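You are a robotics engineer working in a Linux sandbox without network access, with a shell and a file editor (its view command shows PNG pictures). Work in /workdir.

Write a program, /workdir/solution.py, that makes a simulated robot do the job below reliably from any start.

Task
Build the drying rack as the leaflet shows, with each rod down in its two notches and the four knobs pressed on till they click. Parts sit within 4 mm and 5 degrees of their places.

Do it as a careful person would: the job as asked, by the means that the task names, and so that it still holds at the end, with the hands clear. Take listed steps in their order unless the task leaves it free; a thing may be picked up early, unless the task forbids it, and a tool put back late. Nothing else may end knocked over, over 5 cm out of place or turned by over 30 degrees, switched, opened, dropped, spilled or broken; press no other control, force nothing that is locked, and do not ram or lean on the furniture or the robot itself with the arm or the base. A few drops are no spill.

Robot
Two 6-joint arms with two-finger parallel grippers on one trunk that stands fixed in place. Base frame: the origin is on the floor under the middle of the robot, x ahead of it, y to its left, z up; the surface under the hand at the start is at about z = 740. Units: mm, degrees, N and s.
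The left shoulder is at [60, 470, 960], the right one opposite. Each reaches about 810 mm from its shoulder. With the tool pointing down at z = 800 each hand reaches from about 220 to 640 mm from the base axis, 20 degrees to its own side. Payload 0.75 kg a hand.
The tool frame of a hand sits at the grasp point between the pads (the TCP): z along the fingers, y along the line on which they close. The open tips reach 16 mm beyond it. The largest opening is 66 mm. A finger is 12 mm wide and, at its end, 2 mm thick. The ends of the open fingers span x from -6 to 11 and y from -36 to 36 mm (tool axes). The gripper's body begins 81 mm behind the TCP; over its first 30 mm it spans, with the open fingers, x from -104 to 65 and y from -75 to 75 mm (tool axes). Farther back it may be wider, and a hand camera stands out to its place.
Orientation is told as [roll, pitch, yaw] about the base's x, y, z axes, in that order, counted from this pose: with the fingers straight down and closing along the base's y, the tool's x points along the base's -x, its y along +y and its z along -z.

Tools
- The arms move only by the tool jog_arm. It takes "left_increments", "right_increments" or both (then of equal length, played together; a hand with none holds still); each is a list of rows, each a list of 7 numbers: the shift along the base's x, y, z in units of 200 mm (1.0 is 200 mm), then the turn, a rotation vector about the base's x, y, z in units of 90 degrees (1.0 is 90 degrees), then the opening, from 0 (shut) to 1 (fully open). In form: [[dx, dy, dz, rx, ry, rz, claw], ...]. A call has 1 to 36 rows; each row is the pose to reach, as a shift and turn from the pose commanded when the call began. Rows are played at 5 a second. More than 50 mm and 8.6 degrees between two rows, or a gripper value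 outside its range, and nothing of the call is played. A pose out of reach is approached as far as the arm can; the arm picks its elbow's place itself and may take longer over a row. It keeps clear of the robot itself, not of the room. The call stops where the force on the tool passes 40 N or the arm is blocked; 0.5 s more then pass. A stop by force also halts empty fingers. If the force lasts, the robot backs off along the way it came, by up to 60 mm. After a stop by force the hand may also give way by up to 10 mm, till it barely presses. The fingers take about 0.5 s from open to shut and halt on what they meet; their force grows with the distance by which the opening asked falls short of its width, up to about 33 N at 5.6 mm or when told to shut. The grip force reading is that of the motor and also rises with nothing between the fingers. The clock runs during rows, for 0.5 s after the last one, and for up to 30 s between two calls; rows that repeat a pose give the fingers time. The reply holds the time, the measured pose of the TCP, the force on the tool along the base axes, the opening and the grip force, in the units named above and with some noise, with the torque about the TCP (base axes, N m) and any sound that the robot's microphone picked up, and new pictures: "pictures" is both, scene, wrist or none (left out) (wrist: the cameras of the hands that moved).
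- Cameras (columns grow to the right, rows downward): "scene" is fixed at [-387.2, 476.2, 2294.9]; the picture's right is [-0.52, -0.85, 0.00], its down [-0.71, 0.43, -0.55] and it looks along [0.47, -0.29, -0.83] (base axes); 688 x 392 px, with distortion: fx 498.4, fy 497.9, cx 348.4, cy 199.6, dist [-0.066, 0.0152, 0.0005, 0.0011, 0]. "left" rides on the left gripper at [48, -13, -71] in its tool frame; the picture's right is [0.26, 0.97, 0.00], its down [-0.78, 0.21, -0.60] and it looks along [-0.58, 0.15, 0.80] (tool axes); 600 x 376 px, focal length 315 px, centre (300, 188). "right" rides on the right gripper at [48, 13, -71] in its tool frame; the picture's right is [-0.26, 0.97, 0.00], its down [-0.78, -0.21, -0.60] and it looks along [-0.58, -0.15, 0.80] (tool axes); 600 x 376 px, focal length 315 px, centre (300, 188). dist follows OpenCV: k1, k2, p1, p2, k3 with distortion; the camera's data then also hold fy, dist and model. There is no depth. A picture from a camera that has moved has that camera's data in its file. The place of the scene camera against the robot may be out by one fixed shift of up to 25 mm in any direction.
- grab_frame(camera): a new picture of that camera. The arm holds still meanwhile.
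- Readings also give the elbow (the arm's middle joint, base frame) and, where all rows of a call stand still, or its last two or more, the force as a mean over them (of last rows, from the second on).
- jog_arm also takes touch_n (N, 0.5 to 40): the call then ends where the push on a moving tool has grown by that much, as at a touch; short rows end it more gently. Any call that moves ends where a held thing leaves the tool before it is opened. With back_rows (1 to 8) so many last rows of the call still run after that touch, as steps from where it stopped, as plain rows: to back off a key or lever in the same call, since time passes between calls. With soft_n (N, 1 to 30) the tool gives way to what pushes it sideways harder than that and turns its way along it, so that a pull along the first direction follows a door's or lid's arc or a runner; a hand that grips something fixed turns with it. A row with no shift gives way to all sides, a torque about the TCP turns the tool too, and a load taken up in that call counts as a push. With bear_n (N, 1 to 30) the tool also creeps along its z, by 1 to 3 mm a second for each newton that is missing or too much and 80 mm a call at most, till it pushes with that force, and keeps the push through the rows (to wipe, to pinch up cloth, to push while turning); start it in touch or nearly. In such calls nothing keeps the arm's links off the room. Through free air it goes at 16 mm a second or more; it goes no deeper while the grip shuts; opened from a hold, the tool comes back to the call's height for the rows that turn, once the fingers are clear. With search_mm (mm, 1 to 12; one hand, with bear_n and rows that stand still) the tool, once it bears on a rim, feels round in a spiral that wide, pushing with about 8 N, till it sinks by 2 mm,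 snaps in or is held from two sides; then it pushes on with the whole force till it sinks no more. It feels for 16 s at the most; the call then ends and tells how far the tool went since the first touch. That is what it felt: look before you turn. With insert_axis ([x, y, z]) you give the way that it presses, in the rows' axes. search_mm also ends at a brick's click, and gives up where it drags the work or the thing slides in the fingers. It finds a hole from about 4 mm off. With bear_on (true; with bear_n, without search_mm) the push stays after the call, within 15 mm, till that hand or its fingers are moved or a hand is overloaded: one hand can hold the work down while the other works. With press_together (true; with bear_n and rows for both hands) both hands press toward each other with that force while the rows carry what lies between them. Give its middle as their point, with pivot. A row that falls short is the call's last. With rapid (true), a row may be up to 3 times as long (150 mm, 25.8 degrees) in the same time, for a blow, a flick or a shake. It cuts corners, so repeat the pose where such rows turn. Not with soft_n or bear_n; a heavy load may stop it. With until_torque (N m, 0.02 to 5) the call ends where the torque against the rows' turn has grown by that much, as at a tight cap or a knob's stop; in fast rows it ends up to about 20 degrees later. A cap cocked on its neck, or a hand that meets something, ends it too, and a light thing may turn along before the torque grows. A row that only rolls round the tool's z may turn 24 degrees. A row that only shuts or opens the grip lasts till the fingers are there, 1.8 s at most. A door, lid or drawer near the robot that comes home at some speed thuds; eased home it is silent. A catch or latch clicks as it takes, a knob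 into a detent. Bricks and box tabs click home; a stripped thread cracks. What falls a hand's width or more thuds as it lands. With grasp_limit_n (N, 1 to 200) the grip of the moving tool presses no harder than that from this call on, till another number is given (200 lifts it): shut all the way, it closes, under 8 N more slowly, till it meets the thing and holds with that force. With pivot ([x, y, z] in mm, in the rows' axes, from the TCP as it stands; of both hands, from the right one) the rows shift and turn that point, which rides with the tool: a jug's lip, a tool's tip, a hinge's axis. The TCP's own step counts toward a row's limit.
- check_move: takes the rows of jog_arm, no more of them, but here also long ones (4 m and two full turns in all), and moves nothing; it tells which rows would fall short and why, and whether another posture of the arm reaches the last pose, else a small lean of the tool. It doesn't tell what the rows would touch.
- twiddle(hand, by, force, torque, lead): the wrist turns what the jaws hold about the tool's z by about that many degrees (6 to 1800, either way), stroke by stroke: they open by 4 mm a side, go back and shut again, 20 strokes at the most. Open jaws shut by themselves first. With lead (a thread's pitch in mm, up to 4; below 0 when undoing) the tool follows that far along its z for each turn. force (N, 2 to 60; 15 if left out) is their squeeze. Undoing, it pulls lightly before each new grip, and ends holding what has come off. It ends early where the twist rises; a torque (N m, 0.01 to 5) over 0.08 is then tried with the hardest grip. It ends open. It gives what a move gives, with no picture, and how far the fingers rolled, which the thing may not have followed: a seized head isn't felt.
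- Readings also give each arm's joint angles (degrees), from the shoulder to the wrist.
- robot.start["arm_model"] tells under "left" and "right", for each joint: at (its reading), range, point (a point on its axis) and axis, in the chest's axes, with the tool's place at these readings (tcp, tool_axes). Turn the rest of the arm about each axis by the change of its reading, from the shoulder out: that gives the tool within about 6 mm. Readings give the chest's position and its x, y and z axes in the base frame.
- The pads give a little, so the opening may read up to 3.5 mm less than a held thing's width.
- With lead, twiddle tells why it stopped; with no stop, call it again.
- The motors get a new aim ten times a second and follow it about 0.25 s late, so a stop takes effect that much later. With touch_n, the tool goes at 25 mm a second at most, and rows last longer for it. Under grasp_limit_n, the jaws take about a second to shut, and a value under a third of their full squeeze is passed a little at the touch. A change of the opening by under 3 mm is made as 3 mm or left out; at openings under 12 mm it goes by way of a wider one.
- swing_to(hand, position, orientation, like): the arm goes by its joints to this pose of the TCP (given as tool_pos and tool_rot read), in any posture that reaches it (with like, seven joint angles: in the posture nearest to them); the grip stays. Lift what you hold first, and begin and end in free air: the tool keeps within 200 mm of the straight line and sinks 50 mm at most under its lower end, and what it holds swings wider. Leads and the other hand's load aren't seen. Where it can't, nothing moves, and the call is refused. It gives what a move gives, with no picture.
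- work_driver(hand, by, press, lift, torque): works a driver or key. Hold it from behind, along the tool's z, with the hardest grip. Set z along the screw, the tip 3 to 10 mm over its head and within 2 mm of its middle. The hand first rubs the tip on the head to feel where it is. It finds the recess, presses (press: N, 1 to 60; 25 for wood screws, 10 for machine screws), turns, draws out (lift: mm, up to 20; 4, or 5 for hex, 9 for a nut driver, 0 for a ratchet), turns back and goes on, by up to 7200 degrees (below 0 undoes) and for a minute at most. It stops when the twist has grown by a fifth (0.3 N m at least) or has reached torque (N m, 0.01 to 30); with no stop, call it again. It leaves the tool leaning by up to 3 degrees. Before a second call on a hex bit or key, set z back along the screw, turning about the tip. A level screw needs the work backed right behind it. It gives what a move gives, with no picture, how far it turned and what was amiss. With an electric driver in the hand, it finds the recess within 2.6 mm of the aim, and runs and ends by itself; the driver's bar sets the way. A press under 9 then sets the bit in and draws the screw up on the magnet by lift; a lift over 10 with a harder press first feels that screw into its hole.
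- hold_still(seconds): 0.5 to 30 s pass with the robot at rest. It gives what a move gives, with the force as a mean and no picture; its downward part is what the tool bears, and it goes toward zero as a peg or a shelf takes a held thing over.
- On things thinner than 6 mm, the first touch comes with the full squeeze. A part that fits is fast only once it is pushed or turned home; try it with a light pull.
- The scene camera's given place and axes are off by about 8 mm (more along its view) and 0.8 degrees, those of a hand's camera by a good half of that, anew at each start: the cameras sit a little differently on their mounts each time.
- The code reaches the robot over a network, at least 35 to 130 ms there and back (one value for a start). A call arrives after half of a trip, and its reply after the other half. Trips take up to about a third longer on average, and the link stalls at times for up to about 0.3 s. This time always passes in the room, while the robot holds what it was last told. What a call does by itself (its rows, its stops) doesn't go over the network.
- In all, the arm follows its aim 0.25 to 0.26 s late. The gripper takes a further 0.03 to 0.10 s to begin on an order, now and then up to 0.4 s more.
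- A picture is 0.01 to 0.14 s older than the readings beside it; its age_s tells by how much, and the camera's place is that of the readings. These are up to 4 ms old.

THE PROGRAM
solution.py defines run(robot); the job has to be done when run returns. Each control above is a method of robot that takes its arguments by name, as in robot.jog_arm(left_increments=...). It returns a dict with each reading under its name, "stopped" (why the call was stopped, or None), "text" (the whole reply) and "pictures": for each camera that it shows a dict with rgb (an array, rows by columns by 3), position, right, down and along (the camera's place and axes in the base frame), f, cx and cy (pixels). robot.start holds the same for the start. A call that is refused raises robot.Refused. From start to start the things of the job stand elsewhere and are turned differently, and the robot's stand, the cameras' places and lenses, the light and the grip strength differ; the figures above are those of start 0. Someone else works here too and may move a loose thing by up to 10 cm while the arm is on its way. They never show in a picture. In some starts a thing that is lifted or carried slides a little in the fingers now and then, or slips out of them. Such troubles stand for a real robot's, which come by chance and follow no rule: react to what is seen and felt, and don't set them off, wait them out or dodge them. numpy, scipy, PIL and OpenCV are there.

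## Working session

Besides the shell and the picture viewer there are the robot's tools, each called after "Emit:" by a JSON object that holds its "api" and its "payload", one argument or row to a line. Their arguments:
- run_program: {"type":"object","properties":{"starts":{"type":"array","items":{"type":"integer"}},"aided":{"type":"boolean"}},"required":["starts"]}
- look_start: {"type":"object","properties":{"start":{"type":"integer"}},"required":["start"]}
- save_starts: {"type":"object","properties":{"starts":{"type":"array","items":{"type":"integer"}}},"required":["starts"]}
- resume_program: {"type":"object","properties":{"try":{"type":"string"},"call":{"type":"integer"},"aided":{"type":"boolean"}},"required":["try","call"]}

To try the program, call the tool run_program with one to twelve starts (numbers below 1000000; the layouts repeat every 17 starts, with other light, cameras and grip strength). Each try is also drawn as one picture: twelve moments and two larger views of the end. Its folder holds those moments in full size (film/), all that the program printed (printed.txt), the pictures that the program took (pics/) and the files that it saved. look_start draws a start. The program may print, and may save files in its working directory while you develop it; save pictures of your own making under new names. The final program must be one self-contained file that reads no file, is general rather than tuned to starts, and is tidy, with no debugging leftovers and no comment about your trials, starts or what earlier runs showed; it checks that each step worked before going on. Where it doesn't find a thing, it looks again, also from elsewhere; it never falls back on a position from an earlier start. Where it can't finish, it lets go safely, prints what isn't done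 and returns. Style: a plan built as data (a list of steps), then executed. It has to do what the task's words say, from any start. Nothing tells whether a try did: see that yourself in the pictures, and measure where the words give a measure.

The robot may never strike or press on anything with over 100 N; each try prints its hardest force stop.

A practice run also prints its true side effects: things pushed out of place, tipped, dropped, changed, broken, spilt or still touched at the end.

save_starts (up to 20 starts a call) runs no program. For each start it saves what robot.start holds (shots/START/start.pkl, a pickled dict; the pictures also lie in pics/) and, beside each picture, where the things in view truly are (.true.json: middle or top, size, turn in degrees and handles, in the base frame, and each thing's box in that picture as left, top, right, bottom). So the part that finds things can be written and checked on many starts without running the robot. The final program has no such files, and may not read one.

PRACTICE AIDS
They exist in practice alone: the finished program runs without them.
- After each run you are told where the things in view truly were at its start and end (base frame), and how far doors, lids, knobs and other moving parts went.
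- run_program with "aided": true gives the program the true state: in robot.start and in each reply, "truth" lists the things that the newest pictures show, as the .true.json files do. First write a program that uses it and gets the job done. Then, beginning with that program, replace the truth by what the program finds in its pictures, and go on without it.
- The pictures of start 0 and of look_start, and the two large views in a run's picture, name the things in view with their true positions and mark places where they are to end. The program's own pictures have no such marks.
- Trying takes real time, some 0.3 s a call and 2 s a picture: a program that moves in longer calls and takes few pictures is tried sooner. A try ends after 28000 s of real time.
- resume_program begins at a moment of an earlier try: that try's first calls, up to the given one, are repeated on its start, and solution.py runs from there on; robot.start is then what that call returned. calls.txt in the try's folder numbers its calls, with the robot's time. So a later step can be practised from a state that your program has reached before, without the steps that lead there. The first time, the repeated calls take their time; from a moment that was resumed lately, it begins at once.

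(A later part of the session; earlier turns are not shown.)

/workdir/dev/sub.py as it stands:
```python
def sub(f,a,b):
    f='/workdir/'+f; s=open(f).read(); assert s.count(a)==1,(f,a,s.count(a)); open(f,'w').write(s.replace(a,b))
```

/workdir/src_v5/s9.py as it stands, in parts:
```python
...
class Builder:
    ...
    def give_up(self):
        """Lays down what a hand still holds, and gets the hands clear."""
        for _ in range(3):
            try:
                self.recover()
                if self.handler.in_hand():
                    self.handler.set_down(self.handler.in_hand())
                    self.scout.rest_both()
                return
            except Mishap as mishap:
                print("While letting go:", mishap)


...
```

```bash
cd /workdir && cat src/s1.py
```

```text
"""Builds the drying rack: posts, rails, knobs and rods, in the leaflet's order.

The joints' readings are some degrees off, so one filter estimates both arms' errors and
the poses of all parts from their outlines in the cameras. One hand fits a part while the
other watches it from the side. Lengths are in mm, angles in degrees, forces in N.
"""
import copy
import functools
import itertools
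import re
from collections import Counter, namedtuple

import cv2
import numpy as np
from scipy.sparse.csgraph import dijkstra
from scipy.spatial.distance import cdist
from scipy.spatial.transform import Rotation

HANDS = ("left", "right")
OTHER = {"left": "right", "right": "left"}
SIDE = {"left": 1, "right": -1}
X, Y, Z = np.eye(3)
TABLE = 740.0
BOARD = 8.0
WORK_AREA = np.array([[190.0, -610.0], [850.0, 610.0]])


class Mishap(Exception):
    """Something did not go as planned; the step is looked at afresh."""


# ---------------------------------------------------------------- geometry

def unit(v):
    v = np.asarray(v, float)
    return v / (np.linalg.norm(v, axis=-1, keepdims=True) + 1e-12)


def norm(v):
    return float(np.linalg.norm(v))


def turn(vector):
    """The rotation matrix of a rotation vector."""
    return cv2.Rodrigues(np.radians(np.asarray(vector, float)))[0]


def turns(vectors):
    return Rotation.from_rotvec(np.radians(vectors)).as_matrix()


def turn_of(rotation):
    return np.degrees(Rotation.from_matrix(rotation).as_rotvec())


def angle(a, b):
    return float(np.degrees(np.arctan2(norm(np.cross(a, b)), np.dot(a, b))))


def turn_between(a, b):
    return unit(np.cross(a, b)) * angle(a, b)


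def heading(degrees):
    return np.array([np.cos(np.radians(degrees)), np.sin(np.radians(degrees)), 0.0])


def bearing(v):
    return float(np.degrees(np.arctan2(v[1], v[0])))


def pose(position=(0, 0, 0), rotation=np.eye(3)):
    """A 4 x 4 frame, or a stack of them."""
    position = np.asarray(position, float)
    out = np.zeros(np.broadcast_shapes(position.shape[:-1], rotation.shape[:-2]) + (4, 4))
    out[..., :3, :3], out[..., :3, 3], out[..., 3, 3] = rotation, position, 1
    return out


def turned(vector):
    return pose(rotation=turn(vector))


def origin(frame):
    return frame[..., :3, 3]


def along(axis, position):
    """A frame whose z is this axis and whose y is level."""
    z = unit(axis)
    y = unit(np.cross(z, Z if abs(z[2]) < 0.97 else X))
    return pose(position, np.column_stack([np.cross(y, z), y, z]))


def inverse(frame):
    return pose(-frame[:3, :3].T @ frame[:3, 3], frame[:3, :3].T)


def place(frame, points):
    return np.asarray(points, float) @ frame[:3, :3].T + frame[:3, 3]


def nudge(frame, step):
    """The frame shifted by step[:3] and turned about its own origin by step[3:]."""
    return pose(frame[:3, 3] + step[:3], turn(step[3:6]) @ frame[:3, :3])


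def shifted(frame, shift):
    return pose(origin(frame) + shift, frame[..., :3, :3])


def swung(frame, vector, centre):
    rotation = turn(vector)
    return pose(centre + rotation @ (frame[:3, 3] - centre), rotation @ frame[:3, :3])


def step_to(start, end):
    return np.r_[end[:3, 3] - start[:3, 3], turn_of(end[:3, :3] @ start[:3, :3].T)]


def lever(arm):
    """Carries a small step of a frame over to a point that lies this far from it."""
    out = np.eye(6)
    out[:3, 3:] = np.radians([[0, arm[2], -arm[1]], [-arm[2], 0, arm[0]], [arm[1], -arm[0], 0]])
    return out


def in_axes(frame):
    """Carries a small step from a frame's axes over to those of its parent."""
    out = np.zeros((6, 6))
    out[:3, :3] = out[3:, 3:] = frame[:3, :3]
    return out


def spread(shift, twist):
    """A covariance of steps from standard deviations, one or three of each kind."""
    return np.diag(np.r_[np.broadcast_to(shift, 3), np.broadcast_to(twist, 3)] ** 2.0)


def orthonormal(rotation):
    u, _, v = np.linalg.svd(rotation)
    return u @ v


# ---------------------------------------------------------------- solids

WOOD, TEAL, WHITE, LIGHT, DARK, SHADED, GLARE = range(7)
Solids = namedtuple("Solids", "centre half round tone")


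def joined(pieces):
    return type(pieces[0])(*map(np.concatenate, zip(*pieces)))


def box(low, high, tone, rounded=(0, 0, 0)):
    low, high = np.array([low], float), np.array([high], float)
    return Solids((low + high) / 2, (high - low) / 2, np.array([rounded], bool), np.array([tone]))


def cylinder(radius, z0, z1, tone, x=0.0, y=0.0):
    return box((x - radius, y - radius, z0), (x + radius, y + radius, z1), tone, (1, 1, 0))


def balls(centres, radii):
    return Solids(centres, np.outer(radii, [1, 1, 1]), np.ones((len(radii), 3), bool),
                  np.full(len(radii), DARK))


class Scene:
    """Solids in the base frame, from a list of (owner, solids, frame)."""

    def __init__(self, things):
        self.owners = [owner for owner, _, _ in things]
        counts = [len(solids.tone) for _, solids, _ in things]
        self.owner = np.repeat(np.arange(len(things)), counts)
        self.axes = np.repeat([frame[:3, :3] for _, _, frame in things], counts, axis=0)
        self.centre, self.half, self.round, self.tone = joined(
            [solids._replace(centre=place(frame, solids.centre)) for _, solids, frame in things])
        self.radius = self.half[:, 0] * self.round[:, 0]
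        self.bound = np.hypot(self.radius, np.linalg.norm(self.half * ~self.round, axis=1))

    def hit(self, eye, rays, without=None):
        """The length of each unit ray up to the first solid, and that solid's tone."""
        offset = self.centre - eye
        near = (offset ** 2).sum(1)[:, None] - (offset @ rays.T) ** 2 < self.bound[:, None] ** 2
        near &= np.array([owner is not without for owner in self.owners])[self.owner, None]
        solid, ray = np.nonzero(near)
        start = -np.einsum("mi,mij->mj", offset, self.axes)[solid]
        way = np.einsum("pi,pij->pj", rays[ray], self.axes[solid])
        way[np.abs(way) < 1e-9] = 1e-9
        a, b = (-self.half[solid] - start) / way, (self.half[solid] - start) / way
        enter, leave = np.minimum(a, b).max(1), np.maximum(a, b).min(1)
        start, way = start * self.round[solid], way * self.round[solid]
        square = (way ** 2).sum(1) + 1e-18
        middle = -(start * way).sum(1) / square
        chord = middle ** 2 - ((start ** 2).sum(1) - self.radius[solid] ** 2) / square
        chord = np.where(self.round[solid, 0], np.sqrt(np.maximum(chord, 0)), np.inf)
        enter, leave = np.maximum(enter, middle - chord), np.minimum(leave, middle + chord)
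        depth = np.full(near.shape, np.inf)
        depth[solid, ray] = np.where((enter < leave) & (leave > 0), enter, np.inf)
        length = depth.min(0)
        return length, np.where(np.isfinite(length), self.tone[depth.argmin(0)], -1)

    def distance(self, points, limit):
        """How far each point is from the nearest solid, up to its limit."""
        out = np.array(np.broadcast_to(limit, points.shape[:-1]), float).ravel()
        flat = points.reshape(-1, 3)
        for m in range(len(self.tone)):
            extent = np.abs(self.axes[m]) @ self.half[m]
            near = np.flatnonzero(np.abs(flat[:, 2] - self.centre[m, 2]) < extent[2] + out)
            for k in (1, 0):
                near = near[np.abs(flat[near, k] - self.centre[m, k]) < extent[k] + out[near]]
            if len(near):
                local = np.abs((flat[near] - self.centre[m]) @ self.axes[m])
                off = local - self.half[m]
                if self.round[m, 0]:
                    radial = np.linalg.norm(local[:, self.round[m]], axis=1) - self.radius[m]
                    off = np.column_stack([radial, off[:, ~self.round[m]]])
                gap = np.linalg.norm(np.maximum(off, 0), axis=1) + np.minimum(off.max(1), 0)
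                out[near] = np.minimum(out[near], gap)
        return out.reshape(points.shape[:-1])


# ---------------------------------------------------------------- the parts' shapes

Edges = namedtuple("Edges", "point along outward tone")


def line(a, b, outward, tone, spacing):
    a, b = np.asarray(a, float), np.asarray(b, float)
    n = max(1, int(round(norm(b - a) / spacing)))
    points = a + np.outer((np.arange(n) + 0.5) / n, b - a)
    return Edges(points, np.tile(b - a, (n, 1)), np.tile(outward, (n, 1)), np.full(n, tone))


def ring(radius, spacing):
    n = max(16, int(2 * np.pi * radius / spacing))
    at = np.arange(n) * 2 * np.pi / n
    cos, sin, zero = np.cos(at), np.sin(at), np.zeros(n)
    return np.column_stack([cos, sin, zero]), np.column_stack([-sin, cos, zero])


def hole(centre, radius, spacing):
    """The rim of a hole, which is darker than the face round it."""
    radial, tangent = ring(radius, spacing)
    return Edges(centre + radius * radial, tangent, -radial, np.full(len(radial), LIGHT))


def lathe_outline(profile, tone, centre, eye, spacing):
    """The outline, seen from eye, of a profile of (radius, height) spun about z."""
    seen_from = eye - centre
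    off_axis = max(norm(seen_from[:2]), 1e-6)
    normals = unit(np.diff(profile, axis=0)[:, ::-1] * [1, -1])
    pieces = []
    for (r0, z0), (r1, z1) in zip(profile, profile[1:]):
        if z1 - z0 > 1.5:
            cosine = (r0 + (r1 - r0) / (z1 - z0) * (seen_from[2] - z0)) / off_axis
            for side in (-1, 1) if abs(cosine) < 1 else ():
                out = heading(bearing(seen_from) + side * np.degrees(np.arccos(cosine)))
                pieces.append(line(centre + out * r0 + Z * z0, centre + out * r1 + Z * z1,
                                   out, tone, spacing if z1 - z0 > 25 else spacing / 2))
    for (r, z), below, above in zip(profile[1:], normals, normals[1:]):
        if below[0] * above[1] - below[1] * above[0] > 0:
            radial, tangent = ring(r, spacing / 2.5)
            sight = np.column_stack([radial @ seen_from - r, np.full(len(radial), seen_from[2] - z)])
            rim = (sight @ below > 0) != (sight @ above > 0)
            mean = below + above
            pieces.append(Edges((centre + radial * r + Z * z)[rim], tangent[rim],
                                (radial * mean[0] + Z * mean[1])[rim], np.full(rim.sum(), tone)))
    return pieces


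def prism_outline(profile, half_width, tone, eye, spacing):
    """The outline of an anticlockwise profile of (x, z) drawn out along y."""
    corners = np.insert(np.array(profile, float), 1, 0, axis=1)
    following = np.roll(corners, -1, axis=0)
    normals = unit(np.cross(Y, following - corners))
    facing = (normals * (eye - corners)).sum(1) > 0
    convex = np.cross(normals, np.roll(normals, 1, axis=0))[:, 1] > 0
    pieces = []
    for i, (a, b) in enumerate(zip(corners, following)):
        for side in (-1, 1):
            shift = side * half_width * Y
            if facing[i] != (side * eye[1] > half_width):
                pieces.append(line(a + shift, b + shift, normals[i] + side * Y, tone, spacing))
            elif facing[i] and normals[i, 2] > 0.99 and norm(b - a) > 10:
                pieces.append(line(a + shift, b + shift, side * Y, LIGHT, spacing))
        if convex[i] and facing[i] != facing[i - 1]:
            pieces.append(line(a - half_width * Y, a + half_width * Y,
                               normals[i] + normals[i - 1], tone, spacing / 2))
    return pieces


class Turned:
    """A round part; its z is its axis and its origin its middle."""
    round, axis = True, Z

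    def __init__(self, name, tone, profile, solids, rests, bore=None):
        self.name, self.tone, self.profile, self.bore = name, tone, profile, bore
        self.solids = joined([cylinder(*sizes, tone) for sizes in solids])
        self.radius = max(r for r, _ in profile)
        self.length = profile[-1][1] - profile[0][1]
        self.rests = [turn(Y * tilt) for tilt in rests]

    def outline(self, eye, spacing):
        pieces = lathe_outline(self.profile, self.tone, np.zeros(3), eye, spacing)
        if self.bore and -eye[2] > self.length / 2 + 0.3 * norm(eye):
            pieces.append(hole(-Z * self.length / 2, self.bore, spacing / 2))
        return joined(pieces)


class Rail:
    """Its x runs along it, its z points out of the notches, its origin is its middle."""
    name, tone, round, radius, length, axis = "rail", WOOD, False, 10.0, 208.0, X
    NOTCHES = (-64.0, -32.0, 0.0, 32.0, 64.0)
    HOLES = (-90.0, 90.0)
    NOTCH = ((6.4, 10), (4.4, 8), (4.4, 4), (2.2, 1.1), (-2.2, 1.1), (-4.4, 4), (-4.4, 8), (-6.4, 10))

    def __init__(self):
        notches = [(at + x, z) for at in self.NOTCHES[::-1] for x, z in self.NOTCH]
        self.profile = [(-104, -10), (104, -10), (104, 10)] + notches + [(-104, 10)]
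        walls = [-104] + [at + x for at in self.NOTCHES for x in (-4.8, 4.8)] + [104]
        lands = [box((a, -10, 1), (b, 10, 10), WOOD) for a, b in zip(walls[::2], walls[1::2])]
        self.solids = joined([box((-104, -10, -10), (104, 10, 1), WOOD)] + lands)
        self.rests = [turn(X * roll) for roll in (0, 90, 180, 270)]

    def outline(self, eye, spacing):
        pieces = prism_outline(self.profile, 10.0, WOOD, eye, spacing)
        if abs(eye[2]) > 10 + 0.25 * norm(eye):
            pieces += [hole(X * at + Z * 10 * np.sign(eye[2]), 4.9, spacing / 2) for at in self.HOLES]
        return joined(pieces)


class Base:
    """Its origin lies on the table under its middle, its y runs along its long side."""
    name, tone, round, radius, length, axis = "base", WOOD, False, 108.0, 300.0, None
    TOP, RIM, TRAY = 18.1, 40.0, (85.3, 105.3)
    SOCKETS = {(x, y): np.array([90.0 * x, 130.0 * y, 0.0]) for x in (-1, 1) for y in (-1, 1)}
    SOCKET = [(0, 17.5), (13, 17.5), (13, 39), (12, 40), (0, 40)]

    def __init__(self):
        self.solids = joined([box((-107.5, -149.5, 0), (107.5, 149.5, 17), WOOD),
                              box((-85, -105, 16), (85, 105, 17.8), WHITE)]
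                             + [cylinder(13, 18, 39.5, TEAL, *at[:2]) for at in self.SOCKETS.values()])

    def outline(self, eye, spacing):
        pieces = []
        for a, b, tray, board in ((X, Y, self.TRAY, (108, 150)), (Y, X, self.TRAY[::-1], (150, 108))):
            for side in (-1, 1):
                middle = side * a * tray[0] + Z * self.TOP
                pieces.append(line(middle - b * tray[1], middle + b * tray[1], side * a, WHITE, 2 * spacing))
                if side * eye @ a < board[0]:
                    middle = side * a * (board[0] - 0.3) + Z * (self.TOP - 1.4)
                    half = b * (board[1] - 5)
                    pieces.append(line(middle - half, middle + half, side * a + Z, WOOD, 3 * spacing))
        for at in self.SOCKETS.values():
            pieces += lathe_outline(self.SOCKET, TEAL, at, eye, spacing)
        return joined(pieces)


class Leaflet:
    """Its origin is the middle of its lower edge, its z runs up it, its x out of its back."""
    name, tone, round, radius, length, axis = "leaflet", LIGHT, False, 150.0, 420.0, None
    HALF, HEIGHT, LEAN = 213.0, 304.0, 30.0
    solids = joined([box((0.5, 3 - HALF, 3), (1, HALF - 3, HEIGHT - 3), LIGHT),
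                     box((1, -HALF, 0), (130, HALF, HEIGHT), DARK)])
    surroundings = box((-25, -HALF - 25, -25), (250, HALF + 25, HEIGHT), DARK)

    def outline(self, eye, spacing):
        corners = [Y * y * self.HALF + Z * z * self.HEIGHT for y, z in ((-1, 0), (1, 0), (1, 1), (-1, 1))]
        return joined([line(corners[i - 1], corners[i], out, LIGHT, 3 * spacing)
                       for i, out in enumerate((-Y, -Z, Y, Z))])


class Fingers:
    """The two fingers at some opening, in the tool's frame."""
    name, tone, round, radius, length, axis = "fingers", DARK, False, 10.0, 60.0, None
    solids = box((0, 0, -200), (1, 1, -199), DARK)
    # Corners as (x, y beyond the pad, z).
    FRONT, OUTER, BACK = (8.4, 0, 15.8), (8.4, 2, 15.8), (-1.45, 0, 15.8)
    ROOT_BACK, ROOT_OUTER = (-17.75, 4.5, -30), (16.7, 19.8, -25)
    HULLS = ([FRONT, OUTER, BACK, (20, 26, -39), (20, 5, -39), (-28, 7, -56), (-28, 34, -56)],
             [(20, 26, -39), (20, 5, -39), (25, 5, -44), (25, 28, -44), (22, 7, -58),
              (22, 36, -58), (-28, 7, -56), (-28, 34, -56)])

    def __init__(self, gap):
        self.gap = gap

    def at(self, corners, side):
        return (np.array(corners, float) + Y * self.gap / 2) * [1, side, 1]

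    def hulls(self):
        return [self.at(hull, side) for hull in self.HULLS for side in (-1, 1)]

    def outline(self, eye, spacing):
        pieces = []
        for side in (-1, 1):
            front, outer, back, root, root_outer = self.at(
                [self.FRONT, self.OUTER, self.BACK, self.ROOT_BACK, self.ROOT_OUTER], side)
            pieces.append(line(outer, root_outer, np.array([0.3, side, 0.6]), DARK, spacing))
            if side * eye[1] < self.gap / 2 - 6:
                pieces.append(line(back, root, -side * Y, DARK, spacing))
                pieces.append(line(front - X, back + X, -side * Y, DARK, spacing / 2))
        return joined(pieces)


BASE, RAIL, LEAFLET = Base(), Rail(), Leaflet()
POST = Turned("post", WOOD,
              [(0, -95), (7, -95), (8, -94), (8, 65), (4.45, 65), (4.45, 92), (2.5, 95), (0, 95)],
              [(8, -95, 65), (4.4, 65, 93.5)], rests=(90,))
ROD = Turned("rod", LIGHT,
             [(0, -142), (3.2, -142), (4, -141.2), (4, -119), (5, -119), (6, -118), (6, 118),
              (5, 119), (4, 119), (4, 141.2), (3.2, 142), (0, 142)],
             [(6, -118.5, 118.5), (4, -141.5, 141.5)], rests=(90,))
KNOB = Turned("knob", TEAL, [(0, -10.4), (10.9, -10.4), (10.9, 6.5), (8.5, 10.4), (0, 10.4)],
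              [(10.9, -10.4, 6.5), (8.5, 6.5, 10.4)], rests=(0, 90, 135, 180), bore=4.5)
PLATFORM = box((-260, -620, 780), (175, 620, 835), DARK)
```

```bash
cd /workdir && cat src/s3.py src/s5.py
```

```text
from s2 import *


# ---------------------------------------------------------------- the arms' geometry

SHOULDER = {hand: np.array([60.0, 470.0 * SIDE[hand], 960.0]) for hand in HANDS}
UPPER_ARM, FOREARM, WRIST_TO_TOOL = np.array([59.55, 0.0, 300.0]), 300.0, 199.8
JOINT_AXES = (Z, Y, Y, Z, Y, Z)
JOINT_RANGE = np.array([[-168, -100, 6, -168, -98, -168], [168, 68.7, 172, 168, 112, 168]], float)
READ_JOINTS = [0, 1, 3, 4, 5, 6]
TOOL_DOWN = np.diag([-1.0, 1.0, -1.0])
FULL_GAP, TIP = 66.0, 16.0

# Balls (x, y, z, radius) that enclose a finger, beyond its pad, and the rest of the gripper.
FINGER_BALLS = np.array([
    (0, 1.3, 14.5, 1.5), (7, 1.3, 14.5, 1.5), (-1.5, 2.5, 10, 2.5), (7, 2.5, 10, 2.5),
    (-2, 4, 4, 4), (7, 4, 4, 4), (-3.5, 6.3, -4, 5.5), (7.5, 6.3, -4, 5.5),
    (-5.5, 9, -14, 7.5), (7.5, 9, -14, 7.5), (-9, 12.5, -27, 10), (9, 12.5, -27, 10),
    (-15, 16, -44, 15), (13, 16, -44, 15), (-12, 17, -62, 18), (10, 17, -62, 18)], float)
GRIPPER_BALLS = np.array([
    (0, -60, -86, 25), (0, 60, -86, 25), (0, -32, -86, 26), (0, 32, -86, 26), (0, 0, -95, 37),
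    (52, -10, -78, 19), (52, 10, -78, 19), (-7, 0, -125, 35), (-58, 0, -128, 30),
    (-86, 0, -124, 32), (0, 0, -165, 42), (0, 0, -200, 45)], float)


def links(hand, joints):
    """The frames of the six joints and of the tool, for one posture or a stack of them."""
    joints = np.asarray(joints, float)
    frame = pose(SHOULDER[hand])
    frames = []
    for k, offset in enumerate((0 * Z, 0 * Z, UPPER_ARM, 0 * Z, FOREARM * Z, 0 * Z)):
        rotation = turns(joints[..., k].reshape(-1, 1) * JOINT_AXES[k])
        frame = frame @ pose(offset, rotation.reshape(joints.shape[:-1] + (3, 3)))
        frames.append(frame)
    return frames + [frame @ pose(WRIST_TO_TOOL * Z)]


def tool_at(hand, joints):
    return links(hand, joints)[-1]


def jacobian(hand, joints):
    """The tool's step for a degree of each joint."""
    *frames, tool = links(hand, joints)
    axes = np.array([frame[:3, :3] @ axis for frame, axis in zip(frames, JOINT_AXES)])
    return np.vstack([np.radians(np.cross(axes, origin(tool) - origin(np.array(frames)))).T, axes.T])


def gravity(hand, joints):
    """The torque of the arm's weight on each joint, in N m."""
    *frames, tool = links(hand, joints)
    at = origin(np.array(frames))
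    axes = np.array([frame[:3, :3] @ axis for frame, axis in zip(frames, JOINT_AXES)])
    weights = ((2, (at[1] + at[2]) / 2, 7.85), (3, (at[2] + at[4]) / 2, 7.36),
               (6, place(tool, (-12, 0, -125)), 7.85))
    return sum((np.arange(6) < carried_by) * (axes * np.cross(centre - at, -Z)).sum(1) * weight / 1000
               for carried_by, centre, weight in weights)


def load(hand, joints, push):
    """The torque on each joint while the tool pushes down this hard."""
    return gravity(hand, joints) + (push and push * np.degrees(jacobian(hand, joints)[2]) / 1000)


def postures(hand, tools):
    """Both wrist postures for a stack of tool frames, as [2, n, 6]; NaN if out of reach."""
    wrist = origin(tools) - WRIST_TO_TOOL * tools[:, :3, 2] - SHOULDER[hand]
    reach, upper = np.linalg.norm(wrist, axis=1), norm(UPPER_ARM)
    reach = np.where((reach < upper + FOREARM - 0.5) & (reach > 50), reach, np.nan)
    crook = np.arctan2(UPPER_ARM[0], UPPER_ARM[2])
    waist = np.arctan2(wrist[:, 1], wrist[:, 0])
    shoulder = (np.arctan2(np.hypot(wrist[:, 0], wrist[:, 1]), wrist[:, 2]) - crook
                - np.arccos((upper ** 2 + reach ** 2 - FOREARM ** 2) / (2 * upper * reach)))
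    elbow = np.arccos((reach ** 2 - upper ** 2 - FOREARM ** 2) / (2 * upper * FOREARM)) + crook
    forearm = (turns(np.outer(np.degrees(waist), Z))
               @ turns(np.outer(np.degrees(np.nan_to_num(shoulder + elbow)), Y)))
    rest = forearm.transpose(0, 2, 1) @ tools[:, :3, :3]
    return np.degrees([np.column_stack([
        waist, shoulder, elbow, np.arctan2(sign * rest[:, 1, 2], sign * rest[:, 0, 2]),
        sign * np.arccos(np.clip(rest[:, 2, 2], -1, 1)),
        np.arctan2(sign * rest[:, 2, 1], -sign * rest[:, 2, 0])]) for sign in (1, -1)])


def nearest_posture(hand, tool, like):
    both = postures(hand, tool[None])[:, 0]
    if np.isnan(both).any():
        raise Mishap(f"a pose is out of the {hand} arm's reach")
    both += 360 * np.round((like - both) / 360)
    return both[np.abs(both - like).sum(1).argmin()]


def awkwardness(joints):
    """Grows toward a stretched arm, a straight wrist or a joint's end; infinite beyond."""
    room = np.minimum(joints - JOINT_RANGE[0], JOINT_RANGE[1] - joints).min(-1)
    elbow, wrist = joints[..., 2], np.abs(joints[..., 4])
    cost = ((np.maximum(62 - elbow, 0) / 16) ** 2 + (np.maximum(32 - wrist, 0) / 10) ** 2
            + (np.maximum(15 - room, 0) / 10) ** 2
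            + (joints[..., 3] / 130) ** 2 + (joints[..., 5] / 200) ** 2)
    return np.where((room > 0) & (elbow > 27) & (wrist > 9), cost, np.inf)


def gripper_balls(gap):
    finger = FINGER_BALLS + [0, gap / 2, 0, 0]
    return np.vstack([finger, finger * [1, -1, 1, 1], GRIPPER_BALLS])


def part_balls(shape, frame):
    """Balls that enclose a part at this frame."""
    radius = shape.radius * (1.1 if shape.round and shape is not KNOB else 1.4)
    half = max(shape.length / 2 - shape.radius, 0)
    centres = np.outer(np.linspace(-half, half, int(1.5 * half / radius) + 1), shape.axis)
    return np.column_stack([place(frame, centres), np.full(len(centres), radius)])


def arm_balls(hand, joints, carried):
    """Centres [n, k, 3] and radii of the carried balls, then the forearm's and upper arm's."""
    _, upper, elbow, _, _, _, tool = links(hand, np.atleast_2d(joints))
    groups = ((tool, carried[:, :3]), (elbow, np.outer(np.arange(0, 251, 50), Z)),
              (upper, np.outer(np.arange(60, 301, 60), Z)))
    centres = [points @ frame[:, :3, :3].transpose(0, 2, 1) + origin(frame)[:, None]
               for frame, points in groups]
    return np.concatenate(centres, axis=1), np.r_[carried[:, 3], 55, [48] * 5, [45] * 5]
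from s4 import *


# ---------------------------------------------------------------- choosing grips, views and routes

Grips = namedtuple("Grips", "tool cost")
Choice = namedtuple("Choice", "cost tool joints")
Meeting = namedtuple("Meeting", "cost giver_joints choice")
BACK_OFF, RISE, GRIP_ROOM = 45.0, 40.0, 14.0
HANDOVER_COST = 9.0
SPINS = pose(rotation=turns(np.outer(np.arange(0, 360, 15), Z)))
MEETING_FRAMES = pose(np.array([[(x, 0, z)] for x in (290, 390) for z in (930, 990, 1050, 1110)]),
                      Rotation.random(500, random_state=0).as_matrix()).reshape(-1, 4, 4)
AIM_PIXEL = np.array([290.0, 105.0])
REST = np.array([0.0, -28.0, 112.0, 0.0, 78.0, 0.0])


def grips(shape, offsets, tilts, best_tilt=0.0):
    """Tool frames, in a part's frame, whose tips stay just clear of what it lies on."""
    tools, costs = [], []
    rolls = [pose()] if shape.round else [turned(X * roll) @ turned(Y * -90) for roll in (0, 90, 180, 270)]
    for roll, offset, tilt, flip in itertools.product(rolls, offsets, tilts, (1, -1)):
        sin, cos = np.sin(np.radians(tilt)), np.cos(np.radians(tilt))
        bite = 5.0 if shape is KNOB else (min(shape.radius - 1.6, 7.5) - 5 * abs(sin)) / cos
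        y, z = flip * Y, -cos * X - sin * Z
        pad = pose(Z * offset, np.column_stack([np.cross(y, z), y, z]))
        tools.append(roll @ pad @ pose((-3.4, 0, bite - TIP)))
        costs.append((offset / 45) ** 2 + ((tilt - best_tilt) / 45) ** 2)
    return Grips(np.array(tools), np.array(costs))


GRIPS = {POST: grips(POST, (-70, -35, -15, 5, 25, 45), range(-45, 46, 15)),
         RAIL: grips(RAIL, (-80, -48, -16, 0, 16, 48, 80), range(-45, 46, 15)),
         ROD: grips(ROD, (-105, -70, -45, -20, 0, 20, 45, 70, 105), range(-45, 46, 15)),
         KNOB: grips(KNOB, (0,), [*range(-90, 91, 15), 38, 52], best_tilt=70)}


def open_gap(shape):
    return 2 * shape.radius + GRIP_ROOM


def spun(shape, frame):
    """The frames that a part may have and still lie just like this."""
    return along(frame[:3, 2], origin(frame)) @ SPINS if shape.round else frame[None]


def points_along(shape, frame):
    """A part's ends and its middle."""
    return place(frame, np.outer([-0.5, 0, 0.5], shape.axis) * shape.length)


def lowest(shape, frame):
    """About the height of a part's lowest point."""
    rise = abs(frame[2, :3] @ shape.axis)
    return origin(frame)[2] - rise * shape.length / 2 - np.sqrt(1 - min(rise, 1) ** 2) * shape.radius


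def cheapest(costs, count):
    """The indices of so many of the lowest finite costs, the lowest first."""
    return np.argsort(costs)[:min(count, np.isfinite(costs).sum())]


def backed(tools, distance):
    return tools @ pose(-Z * distance)


def all_grips(shape):
    """The grips at every spin about a round part's axis, as [spin, grip]."""
    return (SPINS if shape.round else pose()[None])[:, None] @ GRIPS[shape].tool


def passing_costs(shape, offer):
    """The cost of each of all_grips for a second hand, while the first holds by this one."""
    swept = np.vstack([gripper_balls(open_gap(shape))]
                      + [GRIPPER_BALLS - [0, 0, back, 0] for back in (BACK_OFF / 2, BACK_OFF)])
    centres, radii = swept[:, :3], swept[:, 3]
    tools = inverse(offer) @ all_grips(shape)
    second = centres @ tools[..., :3, :3].swapaxes(-1, -2) + origin(tools)[..., None, :]
    room = (cdist(second.reshape(-1, 3), centres) - radii).min(1).reshape(second.shape[:-1])
    room = (room - radii).min(-1)
    return np.where(room > 2, HANDOVER_COST + GRIPS[shape].cost + (np.maximum(14 - room, 0) / 6) ** 2, np.inf)


@functools.cache
def passing_table(shape):
    """The cost of passing a part from each grip to each other, at the best spin."""
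    return np.array([passing_costs(shape, offer).min(0) for offer in GRIPS[shape].tool])


def clearance(hand, joints, carried, scene, finger_floor=None, limit=30.0):
    """For each posture, the least distance from the arm and its load to anything."""
    centres, radii = arm_balls(hand, joints, carried)
    gaps = scene.distance(centres, radii + limit) - radii
    heights = centres[..., 2] - radii - TABLE - BOARD
    fingers, count = 2 * len(FINGER_BALLS), len(carried)
    if finger_floor is not None:
        heights[:, :fingers] = np.where(heights[:, :fingers] + TABLE + BOARD > finger_floor, limit, -1)
    pedestal = np.broadcast_to(SHOULDER[hand] - np.outer([20, 110], Z), (len(centres), 2, 3))
    own = np.concatenate([centres[:, count:count + 4], centres[:, -5:], pedestal], axis=1)
    apart = np.linalg.norm(centres[:, fingers:count, None] - own[:, None], axis=-1)
    apart -= radii[fingers:count, None] + np.r_[45, 30, 30, 30, [35] * 5, 70, 100]
    return np.minimum(np.minimum(gaps, heights).min(1), apart.min((1, 2)))


class Passage:
    """The search for a route between two postures; near them less than the margin will do."""

    def __init__(self, hand, start, goal, carried, scene, margin):
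        self.hand, self.carried, self.scene, self.margin = hand, carried, scene, margin
        self.ends = np.array([start, goal])
        self.end_points = origin(tool_at(hand, self.ends))
        self.end_room = clearance(hand, self.ends, carried, scene, limit=margin + 1)

    def free(self, joints, extra=0.0):
        away = np.linalg.norm(origin(tool_at(self.hand, joints))[:, None] - self.end_points, axis=-1)
        needed = np.minimum((self.end_room - 1.5 + 0.12 * away).min(1), self.margin) + extra
        in_range = ((joints > JOINT_RANGE[0] - 1) & (joints < JOINT_RANGE[1] + 1)).all(1)
        return in_range & (clearance(self.hand, joints, self.carried, self.scene, limit=self.margin + 2) > needed)

    def straight(self, a, b):
        count = int(np.abs((b - a) * [1, 1, 0.8, 0.4, 0.5, 0.3]).max() / 1.2) + 3
        return self.free(np.linspace(a, b, count)[1:]).all()

    def near(self, end, tools):
        both = postures(self.hand, np.array(tools)).reshape(-1, 6)
        return both[np.abs(both - end).max(1) < 110]

    def detours(self, random):
        """Postures above, behind and round both ends, and between them."""
        start, goal = self.ends
        nodes = [start + random.rand(50, 1) * (goal - start) - [0, 22, 0, 0, 0, 0]
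                 + random.randn(50, 6) * [14, 14, 16, 20, 20, 25]]
        for end, tool in zip(self.ends, tool_at(self.hand, self.ends)):
            nodes += [self.near(end, [shifted(tool, Z * height) for height in (50, 110, 190)]
                                + [backed(tool, distance) for distance in (50, 110)]),
                      end - np.outer([12, 25, 40], np.eye(6)[1]),
                      end - [0, 10, 0, 0, 0, 0] + random.randn(8, 6) * [8, 8, 10, 12, 12, 15]]
        return np.vstack(nodes)

    def wriggle(self, random):
        """Postures that lead out of a narrow start, from a tree of small steps."""
        def marks(joints):
            tools = tool_at(self.hand, joints)
            points = np.array([(0, 0, -120), self.carried[len(gripper_balls(0)), :3], self.carried[-1, :3]])
            return (points @ tools[:, :3, :3].transpose(0, 2, 1) + origin(tools)[:, None]).reshape(-1, 9)

        tool, tree, parents = tool_at(self.hand, self.ends[0]), self.ends[:1], [0]
        for _ in range(90):
            aims = self.near(self.ends[0], pose(origin(tool) + random.randn(150, 3) * 130 + 80 * Z,
                                                turns(random.randn(150, 3) * [15, 15, 45]) @ tool[:3, :3]))
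            distances = cdist(marks(aims), marks(tree))
            nearest = distances.argmin(1)
            steps = tree[nearest] + (aims - tree[nearest]) * np.minimum(22 / distances.min(1), 1)[:, None]
            good = self.free(steps, 0.7) & (steps[:, 2] > 27)
            tree, parents = np.vstack([tree, steps[good]]), parents + list(nearest[good])
            away = np.linalg.norm((marks(tree) - marks(tree[:1])).reshape(-1, 3, 3), axis=2).min(1)
            if away.max() > 250:
                break
        chain = [away.argmax()]
        while chain[-1]:
            chain.append(parents[chain[-1]])
        return tree[chain[:-1]]

    def shortest(self, nodes):
        nodes = np.vstack([self.ends, nodes[self.free(nodes) & (nodes[:, 2] > 27)]])
        lengths = np.linalg.norm((nodes[:, None] - nodes) * [1, 1, 1, 0.5, 0.5, 0.4], axis=-1)
        lengths, proven = 3 + lengths + lengths ** 2 / 150, set()
        for _ in range(600):
            costs, before = dijkstra(lengths, indices=0, return_predecessors=True)
            if costs[1] > 1e5:
                break
            chain = [1]
            while chain[0] != 0:
                chain.insert(0, before[chain[0]])
            for a, b in zip(chain, chain[1:]):
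                if (a, b) not in proven and not self.straight(nodes[a], nodes[b]):
                    lengths[a, b] = lengths[b, a] = 1e6
                    break
                proven.add((a, b))
            else:
                return list(nodes[chain[1:]])
        return None

    def find(self, random):
        if self.end_room[1] < -2:
            return None
        if self.straight(*self.ends):
            return [self.ends[1]]
        for attempt in range(3):
            nodes = self.detours(random)
            if attempt and len(self.carried) > len(gripper_balls(0)):
                nodes = np.vstack([nodes, self.wriggle(random)])
            route = self.shortest(nodes)
            if route:
                return route
        return None


class Planner:
    """Finds postures and routes that keep an arm clear of everything known."""

    def __init__(self, world):
        self.world = world
        self.lenses = {}
        self.random = np.random.RandomState(1)

    def obstacles(self, hand, other_arm=True, without=()):
        world = self.world
        bodies = [body for body in world.known() if body is not world.held(hand) and body not in without]
        return world.solids(bodies, [OTHER[hand]] if other_arm else [])

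    def carried(self, hand):
        part, own = self.world.held(hand), gripper_balls(self.world.arms[hand].gap)
        return np.vstack([own, part_balls(part.shape, part.frame)]) if part else own

    def rate(self, hand, tools, gap, scene, floor=None, rise=0.0, margin=1.5):
        """The cost and posture of each tool frame, to be reached from behind and from above."""
        stages = [tools, backed(tools, BACK_OFF / 3), backed(tools, BACK_OFF)]
        stages += [shifted(tools, Z * height) for height in (rise / 2, rise) if rise]
        stages = np.array([postures(hand, stage) for stage in stages])
        costs = awkwardness(stages).max(0)
        costs[~(np.abs(stages - stages[0]).max((0, 3)) < 40)] = np.inf
        joints = stages[:, costs.argmin(0), np.arange(len(tools))]
        cost = costs.min(0)
        for stage in joints:
            open_ = np.flatnonzero(np.isfinite(cost))
            if len(open_):
                room = clearance(hand, stage[open_], gripper_balls(gap), scene, floor, margin + 10) - margin
                cost[open_] += np.where(room > 0, (np.maximum(5.5 - room, 0) / 4) ** 2, np.inf)
        return cost, joints[0]

    def best_for_each(self, hand, shape, frames, tools, scene, **limits):
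        """For each of these grips, the best choice among the part's frames."""
        tools = frames[:, None] @ tools
        cost, joints = self.rate(hand, tools.reshape(-1, 4, 4), open_gap(shape), scene, **limits)
        cost, joints = cost.reshape(tools.shape[:2]), joints.reshape(tools.shape[:2] + (6,))
        best = cost.argmin(0), np.arange(tools.shape[1])
        return Choice(cost[best], tools[best], joints[best])

    def deliveries(self, hand, part, goals, tools, margin=1.5):
        """For each of these grips, the best way to leave the part at one of the goal frames."""
        scene = Scene(self.obstacles(hand, other_arm=False, without=[part]))
        return self.best_for_each(hand, part.shape, goals, tools, scene,
                                  floor=TABLE + margin - 3, rise=RISE + 8, margin=margin)

    def delivery(self, part, goals):
        """The best way to leave a part, held as it is, at one of the goal frames."""
        choices = self.deliveries(part.parent.hand, part, goals, inverse(part.frame)[None], margin=-1.5)
        return Choice(*(column[0] for column in choices))

    def prospects(self, hand, part, goals):
        """For each hand and grip, what it costs to have this hand leave the part at a goal."""
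        direct = self.deliveries(hand, part, goals, GRIPS[part.shape].tool).cost
        passed_once = (passing_table(part.shape) + direct).min(1)
        passed_twice = (passing_table(part.shape) + passed_once).min(1)
        return {hand: np.minimum(direct, passed_twice), OTHER[hand]: passed_once}, direct

    def pickups(self, hand, part, margin):
        """For each grip, the best way to take the part from where it lies."""
        frame = self.world.frame(part)
        scene = Scene(self.obstacles(hand, other_arm=False))
        choices = self.best_for_each(hand, part.shape, spun(part.shape, frame), GRIPS[part.shape].tool, scene,
                                     floor=max(TABLE - 2, lowest(part.shape, frame) + margin - 1.8),
                                     rise=RISE, margin=margin)
        return choices._replace(cost=choices.cost + GRIPS[part.shape].cost)

    def way_out(self, hand, part, choice):
        """Whether a part that is taken like this can then be carried away."""
        in_hand = inverse(choice.tool) @ self.world.frame(part)
        carried = np.vstack([gripper_balls(2 * part.shape.radius), part_balls(part.shape, in_hand)])
        start = nearest_posture(hand, shifted(choice.tool, Z * RISE), choice.joints)
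        scene = Scene(self.obstacles(hand, other_arm=False, without=[part]))
        return Passage(hand, start, REST, carried, scene, 8.0).find(self.random) is not None

    def meeting(self, giver, part, offer, prospects, frames=MEETING_FRAMES, margin=28.0):
        """Where a hand that holds a part by this grip offers it, and how the other takes it."""
        taker, shape = OTHER[giver], part.shape
        scene = Scene(self.obstacles(giver, other_arm=False, without=[part]))
        takes, take_costs = all_grips(shape).reshape(-1, 4, 4), (passing_costs(shape, offer) + prospects).ravel()
        chosen = cheapest(take_costs, 150)
        takes, take_costs = takes[chosen], take_costs[chosen]

        own = part_balls(shape, pose())
        centres = own[:, :3] @ frames[:, :3, :3].transpose(0, 2, 1) + origin(frames)[:, None]
        frames = frames[(scene.distance(centres, own[:, 3] + margin + 1) > own[:, 3] + margin).all(1)]
        if not len(frames) or not len(takes):
            return None
        offer_costs, offer_joints = self.rate(giver, frames @ offer, open_gap(shape), scene, margin=margin)
        offer_costs += (origin(frames)[:, 2] - TABLE) / 200
        chosen = cheapest(offer_costs, 250)
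        if not len(chosen):
            return None
        tools = (frames[chosen, None] @ takes).reshape(-1, 4, 4)
        costs = (offer_costs[chosen, None] + take_costs).ravel()
        offer_joints = np.repeat(offer_joints[chosen], len(takes), axis=0)
        chosen = cheapest(costs + awkwardness(postures(taker, tools)).min(0), 400)
        if not len(chosen):
            return None
        tools, offer_joints = tools[chosen], offer_joints[chosen]
        reach_costs, joints = self.rate(taker, tools, open_gap(shape), scene, margin=margin)
        costs = costs[chosen] + reach_costs
        gripper = gripper_balls(open_gap(shape))
        for best in cheapest(costs, 60):
            (first, radii), (second, _) = (arm_balls(hand, posture, gripper) for hand, posture in (
                (giver, offer_joints[best]), (taker, joints[best])))
            room = cdist(first[0], second[0]) - radii - radii[:, None]
            if min(room[len(gripper):].min(), room[:, len(gripper):].min()) > BACK_OFF + 10:
                return Meeting(costs[best], offer_joints[best], Choice(costs[best], tools[best], joints[best]))
        return None

    def viewpoint(self, hand, targets, distances, slopes, earlier=(), margin=25.0, keep_clear=()):
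        """A posture from which the hand's camera sees most of these points from a new side."""
        world, lens = self.world, self.lenses[hand]
        centre, mount = np.mean(targets, axis=0), world.cameras[hand].frame
        scene = Scene(self.obstacles(hand) + list(keep_clear))
        blocking = Scene(self.obstacles(hand))
        aim = along(np.r_[(AIM_PIXEL - lens.centre) / lens.focal, 1], (0, 0, 0))
        rolled = SPINS[::2] @ inverse(aim)
        cameras, costs = [], []
        for azimuth, slope, distance in itertools.product(range(0, 360, 20), slopes, distances):
            way = turn(Z * azimuth) @ turn(-Y * slope) @ X
            eye = centre + distance * way
            if norm(eye - SHOULDER[hand]) > 740:
                continue
            lengths = np.linalg.norm(targets - eye, axis=1)
            open_ = blocking.hit(eye, unit(targets - eye))[0] > lengths - 15
            frames = along(-way, eye) @ rolled
            local = (targets - eye) @ frames[:, :3, :3]
            pixels = local[..., :2] / np.maximum(local[..., 2:], 1) * lens.focal + lens.centre
            seen = (lens.shows(pixels) & open_).mean(1)
            stale = sum(max(0, 1 - angle(way, origin(camera) - centre) / 60) for camera, _ in earlier)
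            cameras.append(frames)
            costs.append(np.where(seen > 0.25, 12 * (1 - seen) + 8 * stale + distance / 70, np.inf))
        if not cameras:
            return None
        joints = postures(hand, np.concatenate(cameras) @ inverse(mount)).reshape(-1, 6)
        cost = np.tile(np.concatenate(costs), 2) + 0.6 * awkwardness(joints)
        cost += np.nan_to_num(np.abs(joints - world.arms[hand].joints).max(1)) / 120
        for _, posture in earlier:
            cost += np.nan_to_num(np.maximum(1 - np.linalg.norm(joints - posture, axis=1) / 90, 0))
        order = cheapest(cost, 1200)
        for batch in np.array_split(order, len(order) // 100 + 1) if len(order) else ():
            free = clearance(hand, joints[batch], gripper_balls(FULL_GAP), scene, limit=margin + 1) > margin
            if free.any():
                return joints[batch[free.argmax()]]
        return None

    def route(self, hand, goal, margin):
        """Postures between which the arm can go straight by its joints; None if there are none."""
        start, scene = self.world.arms[hand].posture(), Scene(self.obstacles(hand))
        return Passage(hand, start, goal, self.carried(hand), scene, margin).find(self.random)
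```

```bash
cd /workdir && python3 - <<'E'
import sys; sys.path.insert(0,'dev')
from sub import sub
sub('src/s9.py','''        except Mishap as mishap:
            print(f"Trying again''','''        except (Mishap, np.linalg.LinAlgError) as mishap:
            print(f"Trying again''')
E
python3 dev/build.py final && python3 -m pyflakes solution.py 2>&1 | head; grep -n "open(\|truth\|import" solution.py; awk 'length>120' solution.py | wc -l
```

```text
2421 lines
python3.13: No module named pyflakes
7:import copy
8:import functools
9:import itertools
10:import re
11:from collections import Counter, namedtuple
13:import cv2
14:import numpy as np
15:from scipy.sparse.csgraph import dijkstra
16:from scipy.spatial.distance import cdist
17:from scipy.spatial.transform import Rotation
0
```

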